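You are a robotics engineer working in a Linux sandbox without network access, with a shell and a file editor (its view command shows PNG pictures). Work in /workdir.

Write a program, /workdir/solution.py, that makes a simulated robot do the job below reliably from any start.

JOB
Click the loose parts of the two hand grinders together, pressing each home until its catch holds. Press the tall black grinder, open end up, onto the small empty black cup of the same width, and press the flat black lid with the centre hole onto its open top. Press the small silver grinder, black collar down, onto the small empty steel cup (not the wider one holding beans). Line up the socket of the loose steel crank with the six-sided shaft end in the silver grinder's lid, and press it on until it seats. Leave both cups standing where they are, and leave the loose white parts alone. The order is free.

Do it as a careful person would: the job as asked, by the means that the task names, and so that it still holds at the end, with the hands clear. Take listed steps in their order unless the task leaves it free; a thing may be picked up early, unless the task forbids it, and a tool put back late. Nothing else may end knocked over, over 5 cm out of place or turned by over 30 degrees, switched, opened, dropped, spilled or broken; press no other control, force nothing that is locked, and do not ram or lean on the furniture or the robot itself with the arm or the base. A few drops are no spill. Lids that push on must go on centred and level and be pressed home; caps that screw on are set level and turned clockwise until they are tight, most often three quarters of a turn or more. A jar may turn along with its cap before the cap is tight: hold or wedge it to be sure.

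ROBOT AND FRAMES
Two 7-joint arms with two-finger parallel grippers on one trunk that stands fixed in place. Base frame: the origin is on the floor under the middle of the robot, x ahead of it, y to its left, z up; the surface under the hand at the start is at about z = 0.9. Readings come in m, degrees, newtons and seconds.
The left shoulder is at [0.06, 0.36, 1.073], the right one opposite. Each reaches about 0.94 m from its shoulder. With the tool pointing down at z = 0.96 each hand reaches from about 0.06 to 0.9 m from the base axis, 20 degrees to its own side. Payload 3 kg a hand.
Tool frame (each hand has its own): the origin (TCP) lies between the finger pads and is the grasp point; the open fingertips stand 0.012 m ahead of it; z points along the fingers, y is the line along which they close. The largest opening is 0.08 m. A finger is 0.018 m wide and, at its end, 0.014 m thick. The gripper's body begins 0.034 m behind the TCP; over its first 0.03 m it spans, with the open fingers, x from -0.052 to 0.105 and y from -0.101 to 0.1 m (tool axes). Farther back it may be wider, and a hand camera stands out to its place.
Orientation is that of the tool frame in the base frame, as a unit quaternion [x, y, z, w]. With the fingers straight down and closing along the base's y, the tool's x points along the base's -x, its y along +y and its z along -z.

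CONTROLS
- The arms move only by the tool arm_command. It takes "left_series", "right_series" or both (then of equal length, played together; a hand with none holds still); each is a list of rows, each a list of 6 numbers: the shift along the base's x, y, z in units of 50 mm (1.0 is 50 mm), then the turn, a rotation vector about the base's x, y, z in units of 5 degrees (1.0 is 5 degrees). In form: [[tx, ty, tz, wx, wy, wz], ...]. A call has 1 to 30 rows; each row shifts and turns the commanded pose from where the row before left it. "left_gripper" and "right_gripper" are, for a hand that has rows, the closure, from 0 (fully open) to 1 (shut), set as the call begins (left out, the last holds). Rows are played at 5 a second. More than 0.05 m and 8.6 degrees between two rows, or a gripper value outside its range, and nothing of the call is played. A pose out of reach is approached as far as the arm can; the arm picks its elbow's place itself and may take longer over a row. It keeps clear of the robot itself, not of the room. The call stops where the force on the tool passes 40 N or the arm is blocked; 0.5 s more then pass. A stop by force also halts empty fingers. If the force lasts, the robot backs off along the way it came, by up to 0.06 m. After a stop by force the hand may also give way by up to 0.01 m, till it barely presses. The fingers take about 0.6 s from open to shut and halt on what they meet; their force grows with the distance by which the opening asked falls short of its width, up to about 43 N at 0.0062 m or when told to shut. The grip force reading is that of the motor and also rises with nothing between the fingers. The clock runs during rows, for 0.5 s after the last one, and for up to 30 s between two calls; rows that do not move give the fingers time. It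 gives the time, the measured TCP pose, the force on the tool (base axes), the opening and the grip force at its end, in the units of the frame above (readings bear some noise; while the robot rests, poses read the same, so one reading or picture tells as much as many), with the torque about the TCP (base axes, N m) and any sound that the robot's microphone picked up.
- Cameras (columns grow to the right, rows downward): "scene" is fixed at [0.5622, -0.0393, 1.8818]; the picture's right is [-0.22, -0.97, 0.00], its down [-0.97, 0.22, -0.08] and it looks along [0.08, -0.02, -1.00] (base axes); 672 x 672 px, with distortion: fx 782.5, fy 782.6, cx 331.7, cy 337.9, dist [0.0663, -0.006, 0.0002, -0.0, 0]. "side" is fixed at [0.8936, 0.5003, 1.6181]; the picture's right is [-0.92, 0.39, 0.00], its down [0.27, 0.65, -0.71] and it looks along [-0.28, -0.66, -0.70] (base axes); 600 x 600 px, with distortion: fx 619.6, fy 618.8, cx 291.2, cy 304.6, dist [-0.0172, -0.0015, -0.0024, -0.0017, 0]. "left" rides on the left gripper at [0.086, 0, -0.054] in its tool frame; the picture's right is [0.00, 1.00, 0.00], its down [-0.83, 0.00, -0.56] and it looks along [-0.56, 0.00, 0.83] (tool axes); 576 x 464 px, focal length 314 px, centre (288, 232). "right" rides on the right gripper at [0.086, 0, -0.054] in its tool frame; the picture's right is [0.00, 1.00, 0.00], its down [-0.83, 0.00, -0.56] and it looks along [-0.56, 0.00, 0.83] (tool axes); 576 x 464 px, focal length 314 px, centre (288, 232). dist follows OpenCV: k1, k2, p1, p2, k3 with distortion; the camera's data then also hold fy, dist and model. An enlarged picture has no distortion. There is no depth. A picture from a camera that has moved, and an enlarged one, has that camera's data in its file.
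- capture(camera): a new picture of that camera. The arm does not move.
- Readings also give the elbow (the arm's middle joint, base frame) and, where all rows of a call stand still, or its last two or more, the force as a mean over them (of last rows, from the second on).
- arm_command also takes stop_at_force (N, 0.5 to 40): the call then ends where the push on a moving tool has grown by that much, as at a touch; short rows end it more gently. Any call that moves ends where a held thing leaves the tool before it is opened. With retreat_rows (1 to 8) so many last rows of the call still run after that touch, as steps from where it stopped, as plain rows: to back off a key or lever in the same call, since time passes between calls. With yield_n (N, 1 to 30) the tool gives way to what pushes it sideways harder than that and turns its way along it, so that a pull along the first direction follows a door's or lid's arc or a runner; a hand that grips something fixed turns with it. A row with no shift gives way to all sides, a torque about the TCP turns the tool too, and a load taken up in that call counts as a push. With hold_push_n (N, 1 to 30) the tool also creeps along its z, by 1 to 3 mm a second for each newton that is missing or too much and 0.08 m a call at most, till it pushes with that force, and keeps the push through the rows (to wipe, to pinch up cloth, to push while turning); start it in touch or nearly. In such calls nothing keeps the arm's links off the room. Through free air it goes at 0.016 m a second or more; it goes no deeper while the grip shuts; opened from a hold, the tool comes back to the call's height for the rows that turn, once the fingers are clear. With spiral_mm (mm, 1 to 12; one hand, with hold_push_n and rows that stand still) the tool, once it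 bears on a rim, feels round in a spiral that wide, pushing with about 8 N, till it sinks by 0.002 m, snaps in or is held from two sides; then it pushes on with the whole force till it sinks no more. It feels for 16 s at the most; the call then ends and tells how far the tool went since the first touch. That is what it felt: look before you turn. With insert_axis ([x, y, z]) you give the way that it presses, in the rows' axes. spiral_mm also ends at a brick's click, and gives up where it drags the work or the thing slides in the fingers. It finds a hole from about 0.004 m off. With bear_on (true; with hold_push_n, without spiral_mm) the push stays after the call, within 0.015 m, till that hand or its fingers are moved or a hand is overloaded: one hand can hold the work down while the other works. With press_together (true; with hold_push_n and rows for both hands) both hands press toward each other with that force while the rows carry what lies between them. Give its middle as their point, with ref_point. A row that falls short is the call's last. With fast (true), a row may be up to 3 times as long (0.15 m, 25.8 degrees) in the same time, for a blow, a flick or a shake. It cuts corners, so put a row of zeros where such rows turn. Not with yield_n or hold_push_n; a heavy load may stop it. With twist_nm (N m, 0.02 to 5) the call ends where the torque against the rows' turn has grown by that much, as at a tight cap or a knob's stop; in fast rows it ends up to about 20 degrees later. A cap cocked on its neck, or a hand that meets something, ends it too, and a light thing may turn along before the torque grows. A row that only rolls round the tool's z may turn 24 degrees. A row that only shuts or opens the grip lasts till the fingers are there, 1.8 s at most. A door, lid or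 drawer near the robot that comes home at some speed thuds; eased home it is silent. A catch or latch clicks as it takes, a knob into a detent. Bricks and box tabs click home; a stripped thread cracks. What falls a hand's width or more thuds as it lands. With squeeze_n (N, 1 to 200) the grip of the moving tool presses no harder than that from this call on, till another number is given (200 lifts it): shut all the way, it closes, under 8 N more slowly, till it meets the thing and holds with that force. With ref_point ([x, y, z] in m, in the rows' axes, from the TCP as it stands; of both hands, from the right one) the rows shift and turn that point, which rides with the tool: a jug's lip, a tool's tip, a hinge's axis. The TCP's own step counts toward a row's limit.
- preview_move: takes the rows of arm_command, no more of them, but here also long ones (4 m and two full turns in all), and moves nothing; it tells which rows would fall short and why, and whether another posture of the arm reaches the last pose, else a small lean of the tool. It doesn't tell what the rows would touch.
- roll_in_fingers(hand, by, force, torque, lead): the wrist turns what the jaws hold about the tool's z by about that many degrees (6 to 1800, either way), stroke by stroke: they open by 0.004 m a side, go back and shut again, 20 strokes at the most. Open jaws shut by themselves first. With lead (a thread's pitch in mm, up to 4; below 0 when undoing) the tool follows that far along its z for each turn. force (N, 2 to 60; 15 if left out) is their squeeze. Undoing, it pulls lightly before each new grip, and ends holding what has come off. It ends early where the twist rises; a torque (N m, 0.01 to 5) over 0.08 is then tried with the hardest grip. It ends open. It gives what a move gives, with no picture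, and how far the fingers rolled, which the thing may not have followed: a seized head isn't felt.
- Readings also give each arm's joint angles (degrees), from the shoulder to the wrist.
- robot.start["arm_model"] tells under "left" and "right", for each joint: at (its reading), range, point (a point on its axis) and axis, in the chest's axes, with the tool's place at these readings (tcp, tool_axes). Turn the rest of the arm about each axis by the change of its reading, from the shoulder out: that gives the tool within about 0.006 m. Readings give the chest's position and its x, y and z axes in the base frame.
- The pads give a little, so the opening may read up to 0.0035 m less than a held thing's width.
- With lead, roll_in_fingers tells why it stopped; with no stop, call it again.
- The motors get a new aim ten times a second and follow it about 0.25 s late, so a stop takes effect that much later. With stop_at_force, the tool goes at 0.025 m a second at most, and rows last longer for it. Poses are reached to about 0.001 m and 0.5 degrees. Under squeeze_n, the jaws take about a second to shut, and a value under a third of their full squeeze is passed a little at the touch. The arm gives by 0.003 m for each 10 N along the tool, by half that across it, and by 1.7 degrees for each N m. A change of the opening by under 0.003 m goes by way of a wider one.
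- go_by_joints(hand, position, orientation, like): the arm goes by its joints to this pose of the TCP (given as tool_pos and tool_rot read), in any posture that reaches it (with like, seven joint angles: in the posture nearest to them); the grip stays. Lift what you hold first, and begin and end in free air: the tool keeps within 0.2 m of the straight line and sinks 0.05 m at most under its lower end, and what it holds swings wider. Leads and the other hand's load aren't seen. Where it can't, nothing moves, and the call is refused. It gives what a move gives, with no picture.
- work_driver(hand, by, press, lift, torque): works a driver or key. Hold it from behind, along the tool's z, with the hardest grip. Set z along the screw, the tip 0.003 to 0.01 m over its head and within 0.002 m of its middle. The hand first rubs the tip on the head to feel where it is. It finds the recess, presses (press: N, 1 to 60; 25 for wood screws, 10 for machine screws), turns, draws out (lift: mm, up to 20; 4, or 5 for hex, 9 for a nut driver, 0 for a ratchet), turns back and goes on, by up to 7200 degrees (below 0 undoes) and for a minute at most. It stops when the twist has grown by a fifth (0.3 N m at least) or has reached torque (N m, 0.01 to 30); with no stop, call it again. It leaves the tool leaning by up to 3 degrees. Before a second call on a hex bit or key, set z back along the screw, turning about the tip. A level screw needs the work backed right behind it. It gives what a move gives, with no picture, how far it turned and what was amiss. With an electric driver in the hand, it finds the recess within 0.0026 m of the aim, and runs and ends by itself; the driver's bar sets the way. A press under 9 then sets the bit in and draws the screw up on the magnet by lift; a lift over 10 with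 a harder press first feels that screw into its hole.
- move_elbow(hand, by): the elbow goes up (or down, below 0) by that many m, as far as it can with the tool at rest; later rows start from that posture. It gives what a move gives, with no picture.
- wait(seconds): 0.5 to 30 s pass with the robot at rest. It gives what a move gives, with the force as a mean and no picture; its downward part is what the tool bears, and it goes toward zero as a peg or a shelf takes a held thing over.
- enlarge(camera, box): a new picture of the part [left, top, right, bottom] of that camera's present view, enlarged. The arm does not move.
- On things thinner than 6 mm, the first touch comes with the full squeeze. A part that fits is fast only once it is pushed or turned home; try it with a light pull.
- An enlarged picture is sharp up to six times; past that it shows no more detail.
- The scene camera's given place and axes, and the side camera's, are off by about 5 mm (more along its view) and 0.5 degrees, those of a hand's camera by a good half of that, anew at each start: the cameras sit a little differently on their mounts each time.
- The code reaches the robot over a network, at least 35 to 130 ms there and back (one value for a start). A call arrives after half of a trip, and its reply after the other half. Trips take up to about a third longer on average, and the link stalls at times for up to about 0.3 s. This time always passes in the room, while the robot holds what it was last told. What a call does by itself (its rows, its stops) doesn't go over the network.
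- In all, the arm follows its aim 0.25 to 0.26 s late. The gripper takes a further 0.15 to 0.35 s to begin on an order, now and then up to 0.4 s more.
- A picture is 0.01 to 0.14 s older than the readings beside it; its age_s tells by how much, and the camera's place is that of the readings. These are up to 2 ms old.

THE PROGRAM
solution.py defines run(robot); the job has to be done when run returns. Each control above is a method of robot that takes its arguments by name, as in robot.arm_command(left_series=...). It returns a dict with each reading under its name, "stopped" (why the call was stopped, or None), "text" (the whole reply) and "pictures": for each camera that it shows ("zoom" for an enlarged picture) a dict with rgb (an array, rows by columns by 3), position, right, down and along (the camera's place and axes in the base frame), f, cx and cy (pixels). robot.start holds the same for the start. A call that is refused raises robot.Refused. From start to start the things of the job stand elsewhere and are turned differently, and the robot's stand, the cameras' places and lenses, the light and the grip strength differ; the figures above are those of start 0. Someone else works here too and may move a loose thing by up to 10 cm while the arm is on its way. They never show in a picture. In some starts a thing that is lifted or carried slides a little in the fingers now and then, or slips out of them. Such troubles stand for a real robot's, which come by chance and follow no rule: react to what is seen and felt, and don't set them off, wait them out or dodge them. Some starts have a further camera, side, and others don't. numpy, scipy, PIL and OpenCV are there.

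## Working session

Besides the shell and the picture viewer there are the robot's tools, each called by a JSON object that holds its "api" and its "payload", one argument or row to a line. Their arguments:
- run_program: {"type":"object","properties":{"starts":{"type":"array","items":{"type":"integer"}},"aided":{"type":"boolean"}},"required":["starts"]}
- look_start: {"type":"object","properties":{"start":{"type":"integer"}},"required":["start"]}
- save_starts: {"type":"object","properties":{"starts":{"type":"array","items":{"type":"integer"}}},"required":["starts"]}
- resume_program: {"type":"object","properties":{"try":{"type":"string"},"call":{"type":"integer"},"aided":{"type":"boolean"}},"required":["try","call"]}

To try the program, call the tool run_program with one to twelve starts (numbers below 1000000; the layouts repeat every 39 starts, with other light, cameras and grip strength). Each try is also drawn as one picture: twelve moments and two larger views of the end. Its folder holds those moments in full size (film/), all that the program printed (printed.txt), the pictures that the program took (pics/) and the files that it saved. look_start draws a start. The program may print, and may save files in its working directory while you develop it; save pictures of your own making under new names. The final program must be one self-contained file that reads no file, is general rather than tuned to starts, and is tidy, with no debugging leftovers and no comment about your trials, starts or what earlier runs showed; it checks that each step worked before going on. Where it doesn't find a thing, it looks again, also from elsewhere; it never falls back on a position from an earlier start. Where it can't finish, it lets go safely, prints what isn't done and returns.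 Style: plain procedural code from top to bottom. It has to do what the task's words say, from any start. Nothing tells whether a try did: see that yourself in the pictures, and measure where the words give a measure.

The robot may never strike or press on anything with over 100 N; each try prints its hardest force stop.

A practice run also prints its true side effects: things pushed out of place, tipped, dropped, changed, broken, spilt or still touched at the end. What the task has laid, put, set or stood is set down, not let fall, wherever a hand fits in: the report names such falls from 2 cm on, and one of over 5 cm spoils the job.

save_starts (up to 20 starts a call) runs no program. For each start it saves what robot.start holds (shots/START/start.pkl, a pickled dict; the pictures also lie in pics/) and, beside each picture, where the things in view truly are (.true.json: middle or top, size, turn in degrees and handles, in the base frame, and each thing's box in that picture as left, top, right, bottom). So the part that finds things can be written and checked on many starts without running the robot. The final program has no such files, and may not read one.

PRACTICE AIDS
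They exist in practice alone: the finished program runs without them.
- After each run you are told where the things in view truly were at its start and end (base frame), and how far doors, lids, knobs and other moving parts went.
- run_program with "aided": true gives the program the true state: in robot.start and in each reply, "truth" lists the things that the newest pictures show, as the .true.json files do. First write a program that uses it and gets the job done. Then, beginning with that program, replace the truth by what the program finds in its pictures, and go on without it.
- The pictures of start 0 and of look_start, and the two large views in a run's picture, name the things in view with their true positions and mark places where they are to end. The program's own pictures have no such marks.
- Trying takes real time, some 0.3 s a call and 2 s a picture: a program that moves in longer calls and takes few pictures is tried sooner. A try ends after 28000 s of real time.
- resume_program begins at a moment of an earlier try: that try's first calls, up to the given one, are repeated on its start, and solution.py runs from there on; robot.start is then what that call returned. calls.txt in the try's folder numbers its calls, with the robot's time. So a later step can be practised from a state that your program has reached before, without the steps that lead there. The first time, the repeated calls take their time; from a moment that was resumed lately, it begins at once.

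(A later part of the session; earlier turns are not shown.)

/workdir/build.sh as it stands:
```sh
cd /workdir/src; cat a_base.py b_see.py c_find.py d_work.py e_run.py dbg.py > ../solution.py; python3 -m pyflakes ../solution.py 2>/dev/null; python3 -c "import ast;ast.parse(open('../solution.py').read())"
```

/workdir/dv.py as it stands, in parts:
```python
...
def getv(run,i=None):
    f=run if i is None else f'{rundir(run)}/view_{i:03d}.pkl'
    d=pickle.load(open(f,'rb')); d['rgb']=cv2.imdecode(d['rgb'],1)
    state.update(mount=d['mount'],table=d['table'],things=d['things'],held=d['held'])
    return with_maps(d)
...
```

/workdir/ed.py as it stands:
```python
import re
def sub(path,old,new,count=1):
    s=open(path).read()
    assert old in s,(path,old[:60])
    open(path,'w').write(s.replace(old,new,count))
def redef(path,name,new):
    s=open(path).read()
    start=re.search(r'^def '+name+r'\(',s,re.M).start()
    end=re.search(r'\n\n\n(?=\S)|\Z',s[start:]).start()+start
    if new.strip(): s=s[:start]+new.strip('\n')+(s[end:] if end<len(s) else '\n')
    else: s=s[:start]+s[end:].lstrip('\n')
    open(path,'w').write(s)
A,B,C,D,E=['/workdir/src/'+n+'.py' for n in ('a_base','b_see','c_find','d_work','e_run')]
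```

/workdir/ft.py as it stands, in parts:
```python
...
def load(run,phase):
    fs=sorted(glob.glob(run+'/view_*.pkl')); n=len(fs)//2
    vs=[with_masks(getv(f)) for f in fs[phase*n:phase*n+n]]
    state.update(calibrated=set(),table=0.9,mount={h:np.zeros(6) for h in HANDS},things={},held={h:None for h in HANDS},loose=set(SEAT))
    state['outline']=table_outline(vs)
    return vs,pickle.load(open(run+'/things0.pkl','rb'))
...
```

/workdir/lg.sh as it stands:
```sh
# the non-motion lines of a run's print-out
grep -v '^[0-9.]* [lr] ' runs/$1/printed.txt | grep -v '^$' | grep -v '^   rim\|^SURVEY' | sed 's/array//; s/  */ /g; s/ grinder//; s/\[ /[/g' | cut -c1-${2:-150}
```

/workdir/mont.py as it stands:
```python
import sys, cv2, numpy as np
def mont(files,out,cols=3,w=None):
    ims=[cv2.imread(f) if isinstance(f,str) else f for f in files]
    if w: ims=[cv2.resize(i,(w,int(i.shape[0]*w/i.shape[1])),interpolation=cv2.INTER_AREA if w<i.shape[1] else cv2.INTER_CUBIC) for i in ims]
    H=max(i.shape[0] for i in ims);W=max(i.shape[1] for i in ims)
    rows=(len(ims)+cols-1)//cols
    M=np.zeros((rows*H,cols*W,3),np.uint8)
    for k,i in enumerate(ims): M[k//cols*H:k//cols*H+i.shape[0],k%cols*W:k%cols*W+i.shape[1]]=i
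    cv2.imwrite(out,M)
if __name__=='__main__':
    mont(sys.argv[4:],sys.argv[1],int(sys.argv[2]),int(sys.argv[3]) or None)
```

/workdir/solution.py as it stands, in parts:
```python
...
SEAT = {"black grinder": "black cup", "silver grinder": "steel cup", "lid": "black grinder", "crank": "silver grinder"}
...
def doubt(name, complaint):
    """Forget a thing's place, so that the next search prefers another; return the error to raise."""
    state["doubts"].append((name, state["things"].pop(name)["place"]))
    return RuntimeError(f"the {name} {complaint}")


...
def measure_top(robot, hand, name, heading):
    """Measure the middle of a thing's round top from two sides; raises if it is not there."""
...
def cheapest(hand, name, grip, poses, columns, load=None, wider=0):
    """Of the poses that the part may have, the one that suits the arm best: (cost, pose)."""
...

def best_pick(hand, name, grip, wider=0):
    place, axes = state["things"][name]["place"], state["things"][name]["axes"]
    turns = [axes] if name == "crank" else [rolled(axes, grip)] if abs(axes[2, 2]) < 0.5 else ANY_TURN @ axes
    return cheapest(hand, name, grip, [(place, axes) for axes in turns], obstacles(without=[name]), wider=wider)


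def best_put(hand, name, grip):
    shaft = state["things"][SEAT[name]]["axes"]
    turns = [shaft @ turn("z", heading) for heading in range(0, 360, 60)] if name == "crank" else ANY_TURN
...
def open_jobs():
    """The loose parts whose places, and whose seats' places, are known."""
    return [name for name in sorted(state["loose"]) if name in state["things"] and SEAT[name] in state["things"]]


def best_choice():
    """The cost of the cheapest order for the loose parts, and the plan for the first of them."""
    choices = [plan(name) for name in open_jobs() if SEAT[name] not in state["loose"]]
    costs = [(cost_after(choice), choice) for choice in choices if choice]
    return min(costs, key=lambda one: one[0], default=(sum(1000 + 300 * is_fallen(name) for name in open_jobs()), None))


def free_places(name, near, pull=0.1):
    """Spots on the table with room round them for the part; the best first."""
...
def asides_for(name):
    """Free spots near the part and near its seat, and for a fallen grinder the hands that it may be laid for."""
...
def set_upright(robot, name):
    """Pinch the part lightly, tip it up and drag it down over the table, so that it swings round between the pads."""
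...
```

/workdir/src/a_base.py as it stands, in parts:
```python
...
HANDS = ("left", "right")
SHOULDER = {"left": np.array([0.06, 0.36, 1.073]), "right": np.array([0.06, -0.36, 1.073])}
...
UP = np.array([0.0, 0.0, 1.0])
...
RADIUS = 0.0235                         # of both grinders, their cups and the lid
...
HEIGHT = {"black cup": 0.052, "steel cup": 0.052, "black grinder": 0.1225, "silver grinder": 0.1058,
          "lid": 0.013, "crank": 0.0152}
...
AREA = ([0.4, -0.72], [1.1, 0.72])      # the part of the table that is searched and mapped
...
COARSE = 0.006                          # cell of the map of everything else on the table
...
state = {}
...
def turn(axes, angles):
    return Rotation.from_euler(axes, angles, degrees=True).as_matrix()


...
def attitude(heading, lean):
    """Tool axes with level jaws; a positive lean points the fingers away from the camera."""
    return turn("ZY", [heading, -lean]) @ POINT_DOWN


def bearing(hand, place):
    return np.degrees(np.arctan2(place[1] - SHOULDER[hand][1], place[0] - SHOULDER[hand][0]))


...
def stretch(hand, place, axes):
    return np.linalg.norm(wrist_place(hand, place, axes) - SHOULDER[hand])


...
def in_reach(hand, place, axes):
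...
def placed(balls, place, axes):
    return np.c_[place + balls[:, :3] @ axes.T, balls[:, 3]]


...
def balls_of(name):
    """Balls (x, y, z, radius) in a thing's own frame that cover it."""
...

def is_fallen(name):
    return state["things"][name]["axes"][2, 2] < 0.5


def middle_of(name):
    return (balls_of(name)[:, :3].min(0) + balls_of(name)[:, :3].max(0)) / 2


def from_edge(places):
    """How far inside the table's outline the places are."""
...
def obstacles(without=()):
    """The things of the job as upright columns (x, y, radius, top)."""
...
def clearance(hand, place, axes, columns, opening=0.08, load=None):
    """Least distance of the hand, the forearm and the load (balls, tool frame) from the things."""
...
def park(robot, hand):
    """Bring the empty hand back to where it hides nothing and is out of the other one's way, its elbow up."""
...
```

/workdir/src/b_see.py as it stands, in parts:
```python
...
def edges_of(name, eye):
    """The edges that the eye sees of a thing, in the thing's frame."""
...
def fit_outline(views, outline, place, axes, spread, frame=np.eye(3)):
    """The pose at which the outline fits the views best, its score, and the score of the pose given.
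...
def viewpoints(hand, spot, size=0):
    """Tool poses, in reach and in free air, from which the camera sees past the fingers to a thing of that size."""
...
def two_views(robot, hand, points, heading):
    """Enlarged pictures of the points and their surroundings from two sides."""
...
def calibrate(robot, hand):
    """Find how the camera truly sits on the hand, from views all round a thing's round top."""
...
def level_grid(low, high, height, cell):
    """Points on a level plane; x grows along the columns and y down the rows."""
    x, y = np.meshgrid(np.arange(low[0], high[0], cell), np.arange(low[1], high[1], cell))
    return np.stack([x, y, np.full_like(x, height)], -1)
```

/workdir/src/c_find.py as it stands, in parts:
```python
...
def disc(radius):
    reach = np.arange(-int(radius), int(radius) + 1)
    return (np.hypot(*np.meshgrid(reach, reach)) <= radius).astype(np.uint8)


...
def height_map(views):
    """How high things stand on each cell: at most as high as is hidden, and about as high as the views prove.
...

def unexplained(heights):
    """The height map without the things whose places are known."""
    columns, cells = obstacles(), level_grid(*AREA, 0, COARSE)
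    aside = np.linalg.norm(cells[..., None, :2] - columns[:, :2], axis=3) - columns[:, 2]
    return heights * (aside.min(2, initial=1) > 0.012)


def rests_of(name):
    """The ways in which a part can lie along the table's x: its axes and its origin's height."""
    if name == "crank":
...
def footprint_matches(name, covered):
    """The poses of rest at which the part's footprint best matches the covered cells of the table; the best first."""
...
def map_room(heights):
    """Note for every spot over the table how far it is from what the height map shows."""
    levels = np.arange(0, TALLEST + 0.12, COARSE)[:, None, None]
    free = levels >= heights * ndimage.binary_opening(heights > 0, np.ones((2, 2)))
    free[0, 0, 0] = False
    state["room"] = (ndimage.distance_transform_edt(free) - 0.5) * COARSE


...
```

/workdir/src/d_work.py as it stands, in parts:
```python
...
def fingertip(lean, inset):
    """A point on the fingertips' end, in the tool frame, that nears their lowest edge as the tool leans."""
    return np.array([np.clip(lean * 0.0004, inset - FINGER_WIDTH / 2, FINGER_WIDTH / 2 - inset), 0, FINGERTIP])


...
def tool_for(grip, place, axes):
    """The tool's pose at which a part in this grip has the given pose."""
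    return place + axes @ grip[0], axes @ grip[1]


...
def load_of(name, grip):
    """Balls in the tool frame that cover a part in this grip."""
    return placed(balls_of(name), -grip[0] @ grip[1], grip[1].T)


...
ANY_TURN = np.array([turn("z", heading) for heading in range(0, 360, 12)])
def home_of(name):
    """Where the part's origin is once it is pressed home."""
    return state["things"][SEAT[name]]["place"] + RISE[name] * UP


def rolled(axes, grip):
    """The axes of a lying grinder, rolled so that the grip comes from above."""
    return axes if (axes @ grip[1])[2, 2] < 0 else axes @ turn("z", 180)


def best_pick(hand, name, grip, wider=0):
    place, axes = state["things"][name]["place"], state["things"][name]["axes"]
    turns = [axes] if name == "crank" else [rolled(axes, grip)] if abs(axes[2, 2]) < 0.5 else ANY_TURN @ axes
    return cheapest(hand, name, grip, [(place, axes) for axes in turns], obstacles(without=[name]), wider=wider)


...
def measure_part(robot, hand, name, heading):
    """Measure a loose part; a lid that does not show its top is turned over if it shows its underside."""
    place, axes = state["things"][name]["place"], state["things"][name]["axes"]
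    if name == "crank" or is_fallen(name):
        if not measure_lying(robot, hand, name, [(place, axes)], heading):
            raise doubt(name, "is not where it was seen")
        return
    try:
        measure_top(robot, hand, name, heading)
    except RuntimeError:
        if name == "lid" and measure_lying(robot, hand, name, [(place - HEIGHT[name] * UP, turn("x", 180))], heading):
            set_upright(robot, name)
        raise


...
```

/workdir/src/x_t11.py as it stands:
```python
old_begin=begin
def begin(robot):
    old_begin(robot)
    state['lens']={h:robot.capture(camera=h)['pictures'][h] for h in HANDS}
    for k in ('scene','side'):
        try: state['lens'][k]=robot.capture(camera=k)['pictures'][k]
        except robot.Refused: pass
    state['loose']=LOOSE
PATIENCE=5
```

View /workdir/runs/055_start95/film.png

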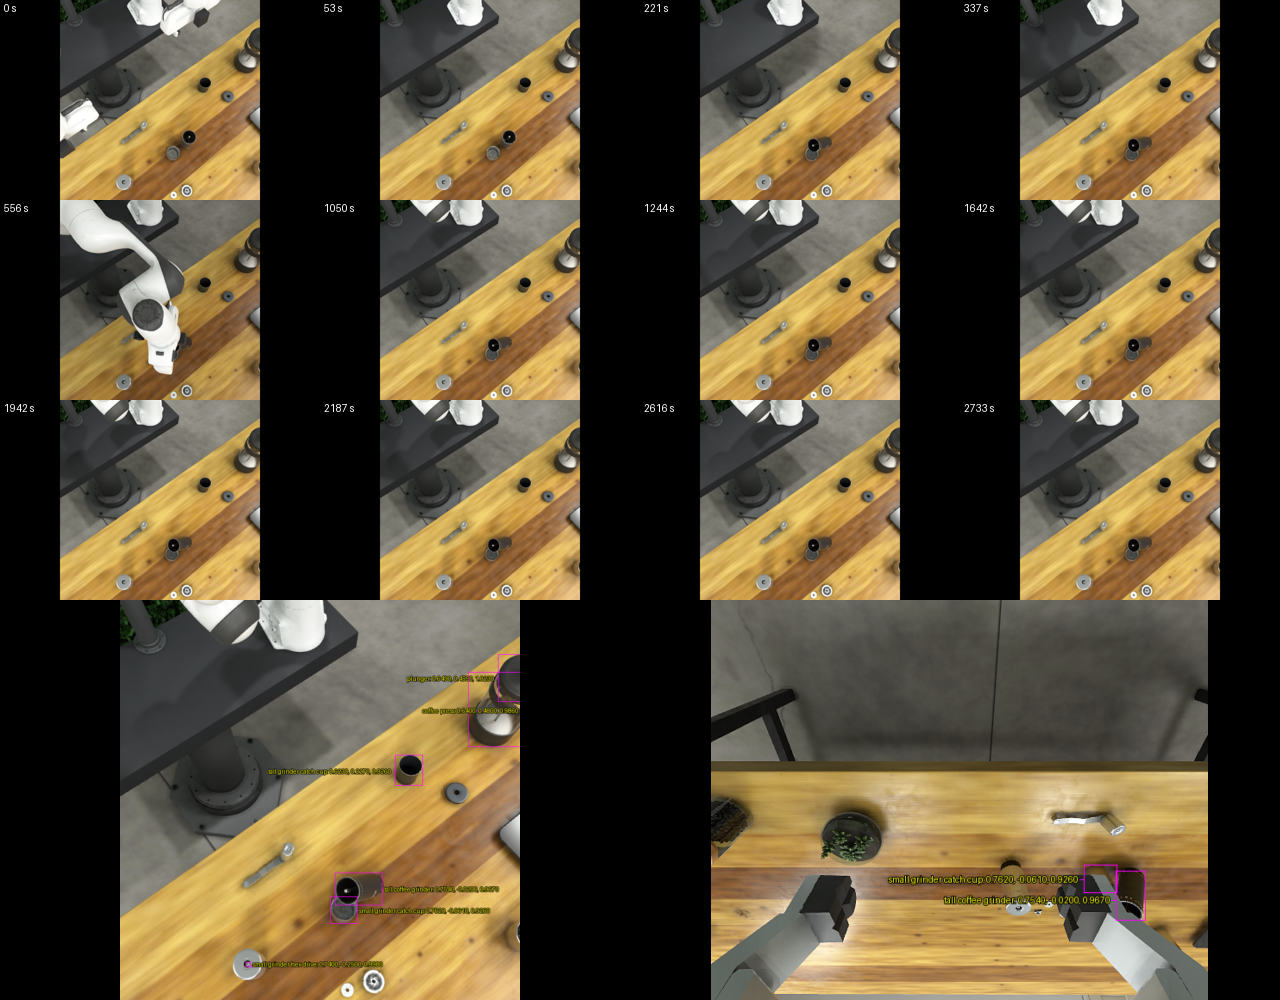

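```bash
cd /workdir && sh lg.sh 055_start105 140 | grep -v "grip\|found\|again" | head -50; grep -n -B3 -A3 "slipped" runs/055_start95/printed.txt | cut -c1-220 | head -12
```

```text
 cal right silver [740.02 -249.86 1005.95 23.21 -1.82 2.02 0.04 3.23 -1.74 -2.5 ] 0.406
 lying crank 18 [609.96 -177.83 916.08] (np.float64(90.2), [-0.2, 0.0, 1.0]) 0.63 [0.57 0.56 0.56 0.3 0.3 0.28 0.27]
PLAN black right 30 12 166 None
 top black cup [824.06 -49.6 951.64 23.63] 0.083
 top black [759.89 10.22 1022.1 23.62] 0.072
FEEL black [-0. -0. 0.] [-0.4 -0.2 1.7]
PRESS 12 [824.2 -49.5 1030.5] 1
LEFT black [-0. 0. 0.7]
the black has clicked onto the black cup
DONE black
PLAN silver left 45 32 151 None
setback: the steel cup is not where it was seen
ERR the steel cup is not where it was seen
 lying crank 44 [610.02 -177.93 915.76] (np.float64(90.1), [-0.2, 0.0, 1.0]) 0.64 [0.57 0.56 0.56 0.3 0.29 0.27 0.27]
PLAN lid left -35 42 1089 None
 cal left black [823.75 -49.87 1051.98 23.64 -0.24 1.54 0.08 6.11 -3.6 -5.41] 0.252
 top black [823.8 -49.5 1051.99 23.62] 0.137
 top lid [719.99 280.39 912.31 23.27] 0.202
FEEL lid [-0. -0. 0.] [-0.2 -0.3 -0. ]
PRESS 8 [821.7 -49.7 1068. ] 0
LEFT lid [-0.9 -0.7 0.2]
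PRESS 12 [822.8 -50.1 1076.5] 1
HOME lid [-1.5 -0.4 0.8] True
the lid has clicked onto the black
DONE lid
PLAN silver left 50 47 1047 None
 top steel cup [891.16 40.4 951.36 23.4 ] 0.1
 top silver [740.26 -249.88 1006.49 23.2 ] 0.094
FEEL silver [-0. -0. 0.] [0.4 -0.1 -0.1]
PRESS 12 [891.6 41.1 1015.1] 1
LEFT silver [0.9 0.6 -0.3]
the silver has clicked onto the steel cup
DONE silver
setback: no loose part can be reached
ERR no loose part can be reached
 lying crank 80 [610.34 -177.93 914.82] (np.float64(90.3), [-0.2, 0.0, 1.0]) 0.58 [0.58 0.57 0.57 0.3 0.29 0.26 0.25]
setback: no loose part can be reached
ERR no loose part can be reached
 lying crank 92 [610.29 -178.35 915.44] (np.float64(90.2), [-0.2, 0.0, 1.0]) 0.64 [0.59 0.58 0.58 0.27 0.26 0.25 0.25]
setback: no loose part can be reached
ERR no loose part can be reached
 lying crank 104 [610.22 -177.84 915.21] (np.float64(90.1), [-0.2, 0.0, 1.0]) 0.62 [0.61 0.6 0.6 0.29 0.28 0.26 0.26]
setback: no loose part can be reached
ERR no loose part can be reached
 lying crank 116 [610.11 -177.92 915.53] (np.float64(90.2), [-0.2, 0.0, 1.0]) 0.64 [0.58 0.57 0.57 0.3 0.3 0.26 0.24]
setback: no loose part can be reached
ERR no loose part can be reached
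 lying crank 128 [610.47 -178. 914.76] (np.float64(90.2), [-0.2, 0.0, 1.0]) 0.63 [0.63 0.62 0.61 0.33 0.32 0.27 0.26]
setback: no loose part can be reached
ERR no loose part can be reached
73-   grip black grinder 32 tip [ 0.53 -0.03  0.05] turn [-0.1  0.1 -0. ] 0.69 0.41 []
74-212.2 l 0.76 0.0103 1.0159 [-35.9   0.2 -15. ] F 0.4 0.8 0.3 T 0.03 0.03 -0.01 g 0.0465 e [-0.1  0.  -0.4] J -11 54 59 73 -49 62 12 E 0.348 0.346 1.223   
75-214.6 l 0.7326 0.0544 1.0902 [-31.4   0.2 -15.2] F -0.9 2.2 0.9 T -0.11 -0.02 -0.01 g 0.0 e [ 110.  -172.9   19. ] J -22 45 66 82 -45 65 15 E 0.315 0.381 1.275  stopped in row 8 (left hand): the held thing left the to
76:setback: the black grinder slipped out of the fingers
77:ERR the black grinder slipped out of the fingers
78-216.7 l 0.733 0.0522 1.1888 [-31.5   0.2 -15.2] F 0.5 0.2 -0.6 T 0.01 0.0 -0.01 g 0.0 e [ 0.4 -2.2 -0.7] J -17 42 68 68 -42 77 11 E 0.305 0.358 1.287   
79-221.0 l 0.3788 0.3599 1.2494 [-0.1  0.   0. ] F 0.3 0.2 0.4 T -0.01 -0.01 -0.02 g 0.0 e [-1.2 -0.1 -0.1] J -115 60 145 128 -30 104 37 E 0.003 0.598 1.29   
80-227.1 l 0.3803 0.3604 1.2499 [-0.   0.1  0.2] F 0.1 0.0 -0.7 T -0.03 -0.02 0.01 g 0.0 e [0. 0. 0.] J 0 -42 0 130 0 92 0 E -0.09 0.359 1.364 {'joints': 1}  
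```

View /workdir/runs/055_start105/film.png

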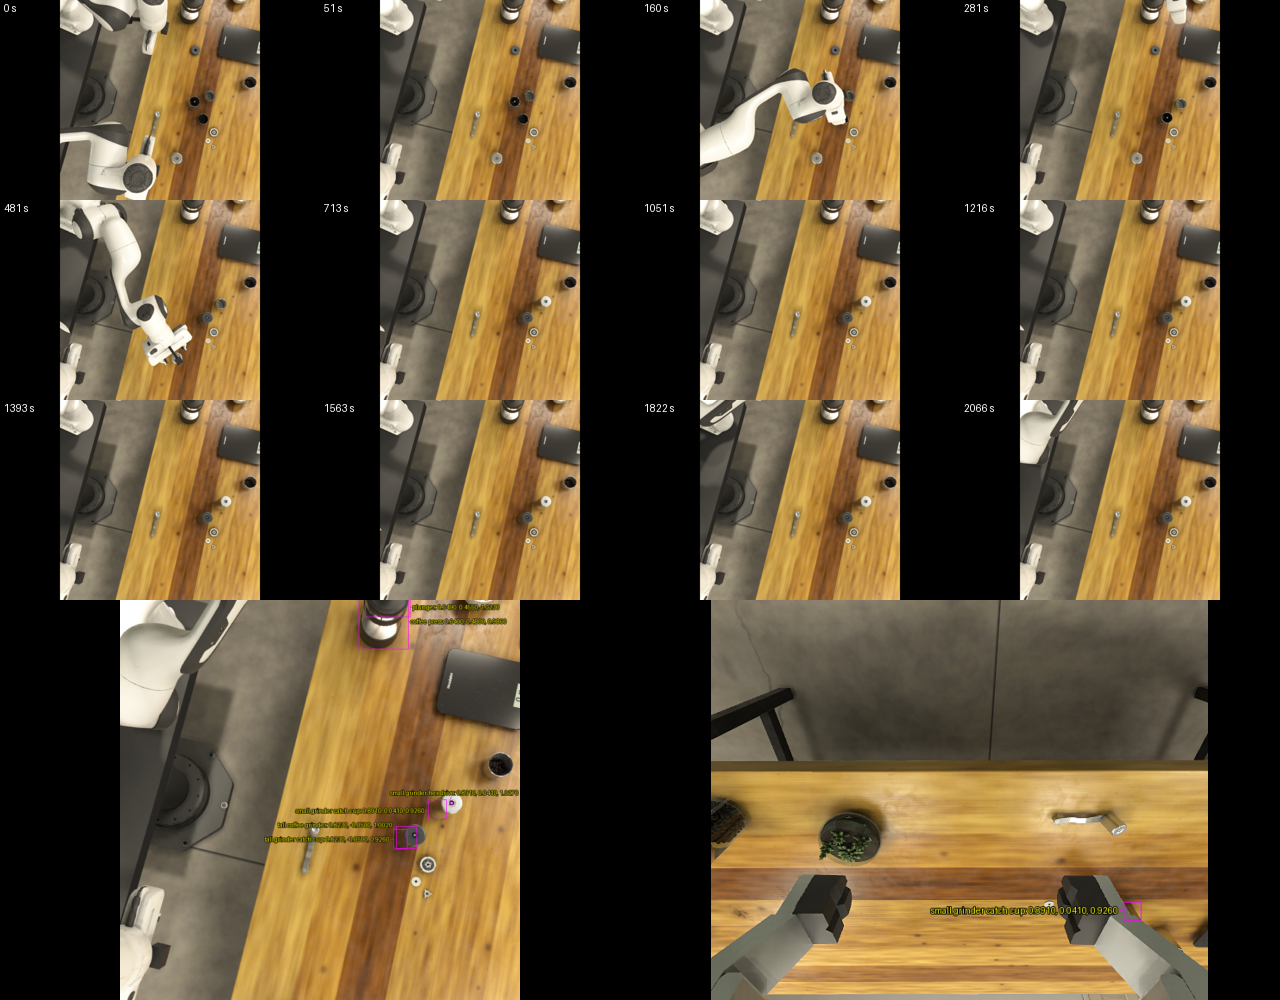

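```bash
cd /workdir && cat > t13.py <<'EOF'
from dv import *
d=getv('055_start105',80); state.update(d['rest']); state.update(held=dict.fromkeys(HANDS),random=np.random.default_rng(0),setbacks=0,unreached=[]); map_room(d['rest']['heights']*COARSE)
print({k:v['place'].round(3) for k,v in state['things'].items()})
def G(h,l): return (np.array([0.002,0,-0.0055])-attitude(h,l)@fingertip(l,0.002),attitude(h,l))
for h,l in ((0,30),(0,35),(0,40),(0,45),(0,50),(0,-25),(180,-35),(180,-45),(180,-55)):
    g=G(h,l); row=[]
    for hd in range(-180,180,10):
        low,ax=tool_for(g,home_of('crank'),turn('z',hd)); 
        st=stretch('left',low+0.045*UP,ax)
        if st>0.725: continue
        room=min(clearance('left',p,ax,obstacles(['crank','silver grinder']),0.0326,load_of('crank',g)) for p in (low,low+0.045*UP))
        row.append(f"{hd}:{st:.3f}{'' if in_reach('left',low,ax) and in_reach('left',low+0.045*UP,ax) else 'x'}/{room*1000:.0f}")
    print(h,l,' '.join(row))
EOF
python3 t13.py
```

```text
{'lid': array([ 0.823, -0.05 ,  1.061]), 'black cup': array([ 0.824, -0.05 ,  0.952]), 'black grinder': array([ 0.824, -0.049,  1.051]), 'silver grinder': array([0.892, 0.041, 1.035]), 'steel cup': array([0.891, 0.04 , 0.952])}
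0 30 
0 35 -40:0.720x/10 -30:0.716x/2 -20:0.714x/1 -10:0.716x/1 0:0.721x/6
0 40 -50:0.715x/24 -40:0.707/11 -30:0.702/1 -20:0.700/-2 -10:0.702/-2 0:0.708x/1 10:0.717x/11
0 45 -60:0.716x/42 -50:0.704/27 -40:0.695/12 -30:0.690/-0 -20:0.688/-6 -10:0.690/-6 0:0.696/-4 10:0.706/6 20:0.719x/15
0 50 -70:0.725x/60 -60:0.707/45 -50:0.693/29 -40:0.684/14 -30:0.679/-1 -20:0.678/-9 -10:0.680/-9 0:0.686/-9 10:0.696/-0 20:0.710x/8
0 -25 
180 -35 -40:0.720x/10 -30:0.716x/2 -20:0.714x/1 -10:0.716x/1 0:0.721x/6
180 -45 -60:0.716x/42 -50:0.704x/27 -40:0.695x/12 -30:0.690/-0 -20:0.688/-6 -10:0.690/-6 0:0.696/-4 10:0.706/6 20:0.719x/15
180 -55 -70:0.717x/60 -60:0.698x/48 -50:0.685x/32 -40:0.676x/16 -30:0.671/-0 -20:0.670x/-12 -10:0.672/-13 0:0.677/-13 10:0.687/-5 20:0.702/1 30:0.721x/3
```

```bash
cd /workdir && grep -n "def survey" -A32 src/c_find.py | grep "DBG"; grep -n "def measure_lying" -A24 src/b_see.py; python3 - <<'EOF'
from dv import *
import matplotlib
EOF
python3 - <<'EOF'
from dv import *
views=[getv('055_start95',i) for i in range(33,43)]
print([v['hand'] for v in views])
d=getv('055_start95',43); state.update(d['rest'])
views=[v for v in map(with_masks,views) if v]
state['things'].pop('crank',None)
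H=height_map(views)
r0,c0=int((-0.12+0.72)/COARSE),int((0.68-0.4)/COARSE)
np.set_printoptions(linewidth=220)
print('x from .68 (cols), y from -.12 (rows)')
for r in range(r0,r0+32): print(f'{r*COARSE-0.72:6.3f}',' '.join(f'{h*1000:3.0f}' if h else '  .' for h in H[r,c0:c0+26]))
print(state['clutter'][r0:r0+32,c0:c0+26].sum())
mont([getv('055_start95',i)['rgb'][:,:,::-1].copy() for i in (56,57,58,59)],'v/a.png',4,320)
EOF
```

```text
382:def measure_lying(robot, hand, name, guesses, heading):
383-    """Look from two sides at a part that lies in about one of these poses; say whether it does, and note which."""
384-    def outline(eye):
385-        return edges_of(name, eye)
386-
387-    views = two_views(robot, hand, np.vstack([placed(balls_of(name), *guess)[:, :3] for guess in guesses]), heading)
388-    fits = []
389-    for place, axes in guesses:
390-        for shift in (-0.015, 0, 0.015):
391-            ahead = shift * axes[:, 0 if name == "crank" else 2] * [1, 1, 0]
392-            fits.append(fit_outline(views, outline, place + ahead, axes, [0.012, 0.012, 0, 0, 0, 12]))
393-    place, axes, _, _ = max(fits, key=lambda fit: fit[2])
394-    place, axes, score, _ = fit_outline(views, outline, place, axes, [0.002, 0.002, 0.002, 0, 0, 1])
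395-    print("   lying", name, views[0]["id"], (place * 1000).round(2), (np.degrees(np.arctan2(*axes[1::-1, 0 if name == "crank" else 2])).round(1), axes[2].round(1).tolist()), round(score, 2), np.round(sorted(fit[2] for fit in fits)[::-1][:7], 2))  #DBG
396-    if score > 0.42:
397-        state["things"][name] = {"place": place, "axes": axes}
398-    return score > 0.42
399-
400-
401-def calibrate(robot, hand):
402-    """Find how the camera truly sits on the hand, from views all round a thing's round top."""
403-    if hand in state["calibrated"]:
404-        return
405-    options = {name: [one for one in viewpoints(hand, state["things"][name]["place"]) if one["slant"] < 46]
406-               for name in bare_tops() if name in state["things"] and not is_fallen(name)
[None, None, 'left', 'left', 'left', 'left', 'right', 'right', 'right', 'right']
x from .68 (cols), y from -.12 (rows)
-0.120   .   .   .   .   .   .   .   .   .   .   .   .   .   .   .   .   .   .   .   .   .   .   .   .   .   .
-0.114   .   .   .   .   .   .   .   .   .   .   .   .   .   .   .   .   .   .   .   .   .   .   .   .   .   .
-0.108   .   .   .   .   .   .   .   .   .   .   .   .   .   .   .   .   .   .   .   .   .   .   .   .   .   .
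-0.102   .   .   .   .   .   .   .   .   .   .   .   .   .   .   .   .   .   .   .   .   .   .   .   .   .   .
-0.096   .   .   .   .   .   .   .   .   .   .   .   .   .   .   .   .   .   .   .   .   .   .   .   .   .   .
-0.090   .   .   .   .   .   .   .   .   .   .   .   .   .   .   .   .   .   .   .   .   .   .   .   .   .   .
-0.084   .   .   .   .   .   .   .   .   .   .   .   .   .  60  60  60  60   .   .   .   .   .   .   .   .   .
-0.078   .   .   .   .   .   .   .   .   .   .   .  66  84  84  84  66  66  60   .   .   .   .   .   .   .   .
-0.072   .   .   .   .   .   .   .   .   .   .   .  78  84  84  84  78  72  66  60   .   .   .   .   .   .   .
-0.066   .   .   .   .   .   .   .   .   .   .  84 108 108 108 102  96  90  78  66   .   .   .   .   .   .   .
-0.060   .   .   .   .   .   .   .   .   .  90 108 114 114 114 108 108 102  96  84   .   .   .   .   .   .   .
-0.054   .   .   .   .   .   .   .   .   . 108 108 114 114 114 114 114 114 102  84   .   .   .   .   .   .   .
-0.048   .   .   .   .   .   .   .   .   . 114 114 120 126 126 126 120 120 102  84   .   .   .   .   .   .   .
-0.042   .   .   .   .   .   .   .   .   . 114 120 126 132 132 132 120 120 102   .   .   .   .   .   .   .   .
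-0.036   .   .   .   .   .   .   .   .   . 114 120 126 132 132 132 120 120  96   .   .   .   .   .   .   .   .
-0.030   .   .   .   .   .   .   .   .   .  60 120 126 132 132 132 120 114  90   .   .   .   .   .   .   .   .
-0.024   .   .   .   .   .   .   .   .   .  60 108 114 114 114 114 108 108  90   .   .   .   .   .   .   .   .
-0.018   .   .   .   .   .   .   .   .   .   .  42  96 102 102 102 102  96  72   .   .   .   .   .   .   .   .
-0.012   .   .   .   .   .   .   .   .   .   .  18  30  96  96  96  90  90  72   .   .   .   .   .   .   .   .
-0.006   .   .   .   .   .   .   .   .   .   .   .  18  84  90  90  90  78  72   .   .   .   .   .   .   .   .
 0.000   .   .   .   .   .   .   .   .   .   .   .   .  72  84  84  84  78  72   .   .   .   .   .   .   .   .
 0.006   .   .   .   .   .   .   .   .   .   .   .   .  60  72  78  78  78  72   .   .   .   .   .   .   .   .
 0.012   .   .   .   .   .   .   .   .   .   .   .   .   .  60  66  72  72  72   .   .   .   .   .   .   .   .
 0.018   .   .   .   .   .   .   .   .   .   .   .   .   .  48  60  54  54  42   .   .   .   .   .   .   .   .
 0.024   .   .   .   .   .   .   .   .   .   .   .   .   .  36  48  42  36   .   .   .   .   .   .   .   .   .
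 0.030   .   .   .   .   .   .   .   .   .   .   .   .   .   .  30   .   .   .   .   .   .   .   .   .   .   .
 0.036   .   .   .   .   .   .   .   .   .   .   .   .   .   .   .   .   .   .   .   .   .   .   .   .   .   .
 0.042   .   .   .   .   .   .   .   .   .   .   .   .   .   .   .   .   .   .   .   .   .   .   .   .   .   .
 0.048   .   .   .   .   .   .   .   .   .   .   .   .   .   .   .   .   .   .   .   .   .   .   .   .   .   .
 0.054   .   .   .   .   .   .   .   .   .   .   .   .   .   .   .   .   .   .   .   .   .   .   .   .   .   .
 0.060   .   .   .   .   .   .   .   .   .   .   .   .   .   .   .   .   .   .   .   .   .   .   .   .   .   .
 0.066   .   .   .   .   .   .   .   .   .   .   .   .   .   .   .   .   .   .   .   .   .   .   .   .   .   .
1Traceback (most recent call last):
  File "<stdin>", line 2, in <module>
ModuleNotFoundError: No module named 'matplotlib'
```

View /workdir/v/a.png

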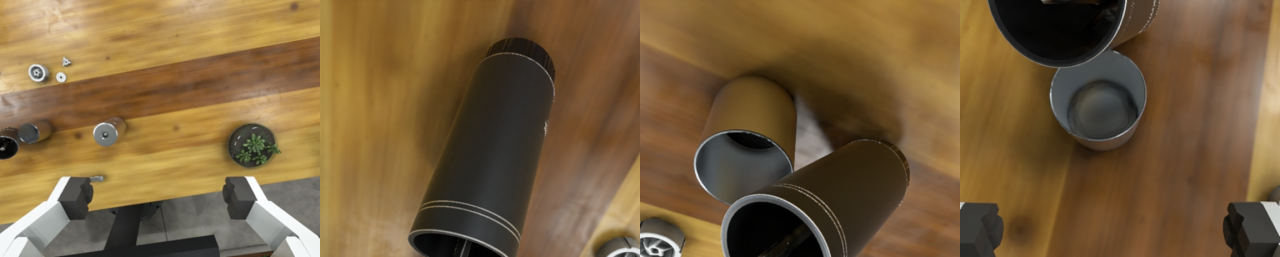

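```bash
cd /workdir && cat > t14.py <<'EOF'
from dv import *
import time
name='black grinder'
for i in (57,59,73,87,101,115):
    views=[getv('055_start95',j) for j in (i,i+1)]
    t=time.time(); fits=[]
    peak=np.array([0.76,-0.04])+np.random.uniform(-.008,.008,2)
    for tilt in (20,40,60):
        for h in range(0,360,45):
            a=np.radians(tilt); place=np.r_[peak,state['table']+HEIGHT[name]*np.cos(a)+0.018*np.sin(a)]
            fits.append(fit_outline(views,lambda e:edges_of(name,e),place,turn('ZY',[h,tilt]),[0.02,0.02,0.008,0,10,22],turn('z',h)))
    fits.sort(key=lambda f:-f[2])
    p,A,s,_=fits[0]
    p2,A2,s2,_=fit_outline(views,lambda e:edges_of(name,e),p,A,[0.004,0.004,0.004,3,3,0])
    print(i,p2.round(4),A2[:,2].round(3),'mid',(p2-0.0495*A2[:,2]).round(4),round(s,2),round(s2,2),np.round([f[2] for f in fits[:8]],2),round(time.time()-t))
EOF
python3 t14.py
```

```text
57 [ 0.7474 -0.0481  1.0083] [-0.119 -0.55   0.826] mid [ 0.7534 -0.0208  0.9674] 0.58 0.59 [0.58 0.56 0.43 0.33 0.3  0.26 0.24 0.23] 21
59 [ 0.7484 -0.0524  1.0171] [ 0.116 -0.4    0.909] mid [ 0.7427 -0.0325  0.9721] 0.39 0.5 [0.39 0.37 0.37 0.31 0.28 0.27 0.26 0.25] 21
73 [ 0.7477 -0.0477  1.0075] [-0.116 -0.551  0.826] mid [ 0.7535 -0.0204  0.9666] 0.54 0.56 [0.54 0.49 0.39 0.28 0.28 0.27 0.26 0.26] 21
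87 [ 0.7481 -0.0477  1.0072] [-0.117 -0.554  0.824] mid [ 0.7539 -0.0203  0.9664] 0.57 0.59 [0.57 0.49 0.38 0.37 0.28 0.27 0.24 0.23] 21
101 [ 0.7474 -0.0479  1.0081] [-0.121 -0.549  0.827] mid [ 0.7534 -0.0207  0.9671] 0.48 0.49 [0.48 0.3  0.3  0.25 0.24 0.2  0.19 0.19] 22
115 [ 0.7543 -0.0369  0.9908] [-0.881  0.146  0.449] mid [ 0.7979 -0.0442  0.9685] 0.51 0.18 [0.51 0.39 0.36 0.32 0.25 0.21 0.19 0.19] 21
```

```bash
cd /workdir && cat > t15.py <<'EOF'
# how far the height map rises over the known things in ordinary surveys
from dv import *
for run in sorted(glob.glob('runs/055*')+glob.glob('runs/044*')):
    fs=sorted(glob.glob(run+'/view_*.pkl'))[:24]
    D=[pickle.load(open(f,'rb')) for f in fs]
    n=[i for i,d in enumerate(D) if d['things']][0]
    views=[getv(f) for f in fs[:n]]
    d=getv(fs[n]); state.update(d['rest'])
    views=[v for v in map(with_masks,views) if v]
    H=height_map(views); cells=level_grid(*AREA,0,COARSE)
    print(run[5:],{k[:7]:round(1000*(H[np.linalg.norm(cells[...,:2]-t['place'][:2],axis=2)<RADIUS+0.012].max()+state['table']-t['place'][2])) for k,t in state['things'].items()})
EOF
python3 t15.py; grep -n "def find_lying" -A18 src/c_find.py | grep DBG; grep -n "def survey" -A32 src/c_find.py | tail -16
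```

```text
044_start20 {'black c': -27, 'steel c': 26, 'lid': 12, 'silver ': -106, 'black g': -63}
044_start21 {'black c': 32, 'steel c': 32, 'lid': 41, 'silver ': -81, 'black g': -98}
044_start22 {'black c': 32, 'steel c': 32, 'lid': 25, 'silver ': -106, 'black g': 57}
044_start23 {'black c': -27, 'steel c': 36, 'lid': 12, 'silver ': -106, 'black g': -63}
044_start24 {'black c': -27, 'steel c': 26, 'lid': 33, 'silver ': -81, 'black g': -98}
044_start25 {'black c': 20, 'steel c': 26, 'lid': 12, 'silver ': -106, 'black g': -98}
044_start26 {'black c': -27, 'steel c': 26, 'lid': 16, 'silver ': -106, 'black g': -98}
044_start27 {'black c': 26, 'steel c': 26, 'lid': 12, 'silver ': -106, 'black g': -63}
044_start28 {'black c': -23, 'steel c': 26, 'lid': 25, 'silver ': -81, 'black g': -26}
055_start100 {'black c': 32, 'steel c': -14, 'lid': 25, 'silver ': -106, 'black g': 57}
055_start101 {'black c': 26, 'steel c': 28, 'lid': 25, 'silver ': -106, 'black g': -98}
055_start105 {'black c': 20, 'steel c': 26, 'lid': 12, 'silver ': -106, 'black g': -98}
055_start106 {'black c': -27, 'steel c': -23, 'lid': 12, 'silver ': -81, 'black g': 21}
055_start128 {'black c': -23, 'steel c': -14, 'lid': 12, 'silver ': -106, 'black g': -98}
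055_start95 {'black c': 20, 'steel c': 26, 'lid': 12, 'silver ': -106, 'black g': -26}
055_start96 {'black c': -27, 'steel c': 32, 'lid': 12, 'silver ': -106, 'black g': -98}
055_start97 {'black c': 26, 'steel c': 26, 'lid': 12, 'silver ': -106, 'black g': -98}
055_start98 {'black c': -27, 'steel c': 32, 'lid': 12, 'silver ': -81, 'black g': -63}
055_start99 {'black c': 26, 'steel c': 26, 'lid': 25, 'silver ': -81, 'black g': -26}
240-    for name in bare_tops():
241-        find_top(views, name, earlier)
242-    heights = unexplained(height_map(views))
243-    map_room(heights)
244-    for name in ("black grinder", "silver grinder", "crank"):
245-        if name in state["loose"] and name not in state["things"]:
246-            find_lying(robot, name, (heights > 0) & ~state["clutter"])
247-            heights = unexplained(heights)
248-            map_room(heights)
249-    if len(state["things"]) == len(HEIGHT):
250-        state["clutter"] = heights > 0
251-
252-
253-def follow_seat(robot, hand):
254-    """Look for the seat of the held part round its last place; say whether it was found."""
255-    name = SEAT[state["held"][hand]["name"]]
```

```bash
cd /workdir && python3 - <<'EOF'
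from ed import *
redef(A,'is_fallen','''
def is_fallen(name):
    return state["things"][name]["axes"][2, 2] < 0.5


def leans(name, axes):
    """Whether a grinder with these axes neither stands nor lies, but leans on something."""
    return "grinder" in name and 0.01 < axes[2, 2] < 0.995
''')
sub(A,'''if name == "crank" or is_fallen(name):
            balls''','''if name == "crank" or is_fallen(name) or leans(name, thing["axes"]):
            balls''')
redef(B,'measure_lying','''
def measure_lying(robot, hand, name, guesses, heading):
    """Look from two sides at a part that may lie or lean in about one of these poses; note its pose if it does."""
    def outline(eye):
        return edges_of(name, eye)

    views = two_views(robot, hand, np.vstack([placed(balls_of(name), *guess)[:, :3] for guess in guesses]), heading)
    leaning, fits = leans(name, guesses[0][1]), []
    for place, axes in guesses:
        if leaning:
            frame = np.array([np.cross(axes[:, 1], UP), axes[:, 1], UP]).T
            fits.append(fit_outline(views, outline, place, axes, [0.02, 0.02, 0.008, 0, 10, 22], frame))
        for shift in () if leaning else (-0.015, 0, 0.015):
            ahead = shift * axes[:, 0 if name == "crank" else 2] * [1, 1, 0]
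            fits.append(fit_outline(views, outline, place + ahead, axes, [0.012, 0.012, 0, 0, 0, 12]))
    place, axes, _, _ = max(fits, key=lambda fit: fit[2])
    place, axes, score, _ = fit_outline(views, outline, place, axes, [0.002, 0.002, 0.002, 2 * leaning, 2 * leaning, 1])
    if leaning:
        axes = turn("ZY", np.degrees([np.arctan2(axes[1, 2], axes[0, 2]), np.arccos(min(axes[2, 2], 1))]))
    print("   lying", name, views[0]["id"], (place * 1000).round(2), (np.degrees(np.arctan2(*axes[1::-1, 0 if name == "crank" else 2])).round(1), axes[2].round(2).tolist()), round(score, 2), np.round(sorted(fit[2] for fit in fits)[::-1][:7], 2))  #DBG
    if score > 0.42:
        state["things"][name] = {"place": place, "axes": axes}
    return score > 0.42


def leaning_poses(name, spot):
    """Poses of a grinder with its foot on the table and its upper part over the spot."""
    turns = [turn("ZY", [heading, tilt]) for tilt in (20, 40, 60, 80) for heading in range(0, 360, 45)]
    return [(np.r_[spot[:2] + 0.3 * HEIGHT[name] * axes[:2, 2], state["table"] + axes[2] @ [-0.018, 0, HEIGHT[name]]], axes)
            for axes in turns]
''')
sub(B,'''if name in state["things"] and not is_fallen(name)
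''','''if name in state["things"] and state["things"][name]["axes"][2, 2] > 0.995
''')
redef(C,'unexplained','''
def unexplained(heights):
    """The height map without the things whose places are known; what towers over one may be a missing grinder."""
    columns, cells = obstacles(), level_grid(*AREA, 0, COARSE)
    aside = np.linalg.norm(cells[..., None, :2] - columns[:, :2], axis=3) - columns[:, 2]
    above = state["table"] + heights[..., None] - columns[:, 3]
    missing = bool({"black grinder", "silver grinder"} - state["things"].keys())
    return heights * ((aside > 0.012) | (missing & (above > 0.05))).all(2)
''')
redef(C,'find_lying','''
def find_lying(robot, name, heights):
    """Look closely at the likeliest patches of the height map till the part is found lying or leaning on one."""
    guesses, groups = footprint_matches(name, (heights > 0).astype(np.float32)), []
    guesses = [guess for guess in guesses if min(np.linalg.norm(guess[0] - SHOULDER[hand]) for hand in HANDS) < 1]
    while guesses and len(groups) < 3:
        middles = np.array([place + axes @ middle_of(name) for place, axes in guesses])
        near = np.linalg.norm(middles - middles[0], axis=1) < 0.04
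        groups.append((middles[0], [guesses[index] for index in np.flatnonzero(near)[:8]]))
        guesses = [guesses[index] for index in np.flatnonzero(~near)]
    bulk = cv2.GaussianBlur(heights * ndimage.binary_opening(heights > 0, disc(2)), (0, 0), 2)
    if "grinder" in name and bulk.any():
        peak = level_grid(*AREA, state["table"] + bulk.max() / 2, COARSE).reshape(-1, 3)[bulk.argmax()]
        groups.insert(0 if bulk.max() > 0.085 else 3, (peak, leaning_poses(name, peak)))
    for middle, poses in groups:
        hand = HANDS[int(middle[1] < 0)]
        park(robot, HANDS[hand == "left"])
        calibrate(robot, hand)
        if viewpoints(hand, middle, 0.05) and measure_lying(robot, hand, name, poses, bearing(hand, middle)):
            return
''')
sub(C,'find_lying(robot, name, (heights > 0) & ~state["clutter"])','find_lying(robot, name, heights * ~state["clutter"])')
sub(D,'''    turns = [axes] if name == "crank" else [rolled(axes, grip)] if abs(axes[2, 2]) < 0.5 else ANY_TURN @ axes
''','''    turns = [axes] if name == "crank" else [rolled(axes, grip)] if abs(axes[2, 2]) < 0.5 else axes @ ANY_TURN
    turns = [axes for axes in turns if abs(axes[2, 1]) < 0.02 or name == "crank"]   # the jaws stay level
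''')
EOF
sed -n '/^def asides_for/,/^# ----/p' src/d_work.py; sed -n '/^def measure_part/,/^def grasp/p' src/d_work.py; grep -n "leans" src/[a-e]_*.py | cut -c1-110
```

```text
def asides_for(name):
    """Free spots near the part and near its seat, and for a fallen grinder the hands that it may be laid for."""
    spots = [spot for near in (name, SEAT[name]) for spot in free_places(name, state["things"][near]["place"])[:2]]
    if not is_fallen(name):
        return [(spot, None) for spot in np.unique(spots, axis=0)]
    spots += free_places(name, np.array([0.65, 0, 0]), pull=0.5)[:2]
    return [(spot, laid_for) for spot in np.unique(spots, axis=0) for laid_for in (None, *HANDS) if "grinder" in name]


def next_choice():
    """The plan for the next move: a part to its seat or, where it would be hemmed in, to a free place."""
    costs = [best_choice()]
    if costs[0][0] > 150:
        choices = [plan(name, aside=aside) for name in open_jobs() for aside in asides_for(name)]
        for choice in filter(None, choices):
            unsteady = choice["name"] == "silver grinder" and not choice["aside"][1]
            costs.append((cost_after(choice) + 50 + 100 * unsteady, choice))
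    cost, choice = min(costs, key=lambda one: one[0])
    if not choice:
        raise RuntimeError("no loose part can be reached")
    print("PLAN", choice["name"], choice["hand"], round(lean_of(choice["grip"][1])), round(choice["cost"]), round(cost), choice["aside"])  #DBG
    return choice


# ---------------------------------------------------------------- taking a part
def measure_part(robot, hand, name, heading):
    """Measure a loose part; a lid that does not show its top is turned over if it shows its underside."""
    place, axes = state["things"][name]["place"], state["things"][name]["axes"]
    if name == "crank" or is_fallen(name):
        if not measure_lying(robot, hand, name, [(place, axes)], heading):
            raise doubt(name, "is not where it was seen")
        return
    try:
        measure_top(robot, hand, name, heading)
    except RuntimeError:
        if name == "lid" and measure_lying(robot, hand, name, [(place - HEIGHT[name] * UP, turn("x", 180))], heading):
            set_upright(robot, name)
        raise


def grasp(robot, hand, name, grip, axes, aside=None):
src/a_base.py:186:def leans(name, axes):
src/a_base.py:187:    """Whether a grinder with these axes neither stands nor lies, but leans on something."""
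src/a_base.py:206:        if name == "crank" or is_fallen(name) or leans(name, thing["axes"]):
src/b_see.py:388:    leaning, fits = leans(name, guesses[0][1]), []
src/d_work.py:6:    """A point on the fingertips' end, in the tool frame, that nears their lowest edge as the 
src/d_work.py:19:        leans = np.arange(50, 71, 5) if is_fallen(name) else np.arange(0, 51, 5)
src/d_work.py:20:        depths = np.minimum((PALM - RADIUS * np.sin(np.radians(leans))) / np.cos(np.radians(l
src/d_work.py:21:        return [(-depth * UP, attitude(0, lean)) for depth, lean in zip(depths, leans)]
```

```bash
cd /workdir && python3 - <<'EOF'
from ed import *
redef(A,'leans','''
def is_propped(name, axes):
    """Whether a grinder with these axes neither stands nor lies, but leans on something."""
    return "grinder" in name and 0.1 < axes[2, 2] < 0.995
''')
sub(A,'or leans(name, thing["axes"])','or is_propped(name, thing["axes"])')
sub(B,'leaning, fits = leans(name, guesses[0][1]), []','leaning, fits = is_propped(name, guesses[0][1]), []')
redef(B,'leaning_poses','''
def leaning_poses(name, spot):
    """Poses of a grinder with the edge of its foot on the table and its upper part over the spot."""
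    poses = []
    for axes in [turn("ZY", [heading, tilt]) for tilt in (20, 40, 60, 80) for heading in range(0, 360, 45)]:
        top = axes @ [-0.018, 0, HEIGHT[name]]
        poses.append((np.r_[spot[:2] + 0.3 * HEIGHT[name] * axes[:2, 2], state["table"] + top[2]], axes))
    return poses
''')
redef(D,'best_pick','''
def best_pick(hand, name, grip, wider=0):
    place, axes = state["things"][name]["place"], state["things"][name]["axes"]
    turns = [axes] if name == "crank" else [rolled(axes, grip)] if abs(axes[2, 2]) < 0.5 else ANY_TURN @ axes
    if is_propped(name, axes):
        turns = [axes, axes @ turn("z", 180)]
    return cheapest(hand, name, grip, [(place, axes) for axes in turns], obstacles(without=[name]), wider=wider)
''')
sub(D,'''    spots = [spot for near in (name, SEAT[name]) for spot in free_places(name, state["things"][near]["place"])[:2]]
''','''    places = [state["things"][near]["place"] for near in (name, SEAT[name]) if near in state["things"]]
    spots = [spot for place in places for spot in free_places(name, place)[:2]]
''')
sub(D,'''a part to its seat or, where it would be hemmed in, to a free place."""
    costs = [best_choice()]
''','''a part to its seat or, where it leans or is hemmed in, to a free place."""
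    propped = [name for name, thing in state["things"].items() if is_propped(name, thing["axes"])]
    costs = [(np.inf, None) if propped else best_choice()]
''')
sub(D,'for name in open_jobs() for aside in asides_for(name)]','for name in propped or open_jobs() for aside in asides_for(name)]')
redef(D,'measure_part','''
def measure_part(robot, hand, name, heading):
    """Measure a loose part. Where no level top shows, a grinder may lean and a lid may have to be turned over."""
    place, axes = state["things"][name]["place"], state["things"][name]["axes"]
    guesses = [(place, axes)]
    if name != "crank" and axes[2, 2] > 0.995:
        try:
            measure_top(robot, hand, name, heading)
            return
        except RuntimeError:
            state["things"][name] = {"place": place, "axes": axes}
            guesses = [(place - HEIGHT[name] * UP, turn("x", 180))] if name == "lid" else leaning_poses(name, place)
    if not measure_lying(robot, hand, name, guesses, heading):
        raise doubt(name, "is not where it was seen")
    if name == "lid":
        set_upright(robot, name)
''')
EOF
sh build.sh; awk 'length>120 && !/#DBG/' solution.py; cat src/x_t11.py >> solution.py; echo "LOOSE=set(SEAT)" >> solution.py; sed -n 68,78p runs/055_start95/calls.txt
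```

```text
68 201.4 s arm_command
69 201.6 s enlarge
70 204.8 s arm_command
71 206.1 s arm_command
72 207.6 s arm_command
73 209.4 s arm_command
74 209.6 s enlarge
75 212.2 s arm_command
76 214.6 s arm_command
77 216.7 s arm_command
78 221.0 s arm_command
```

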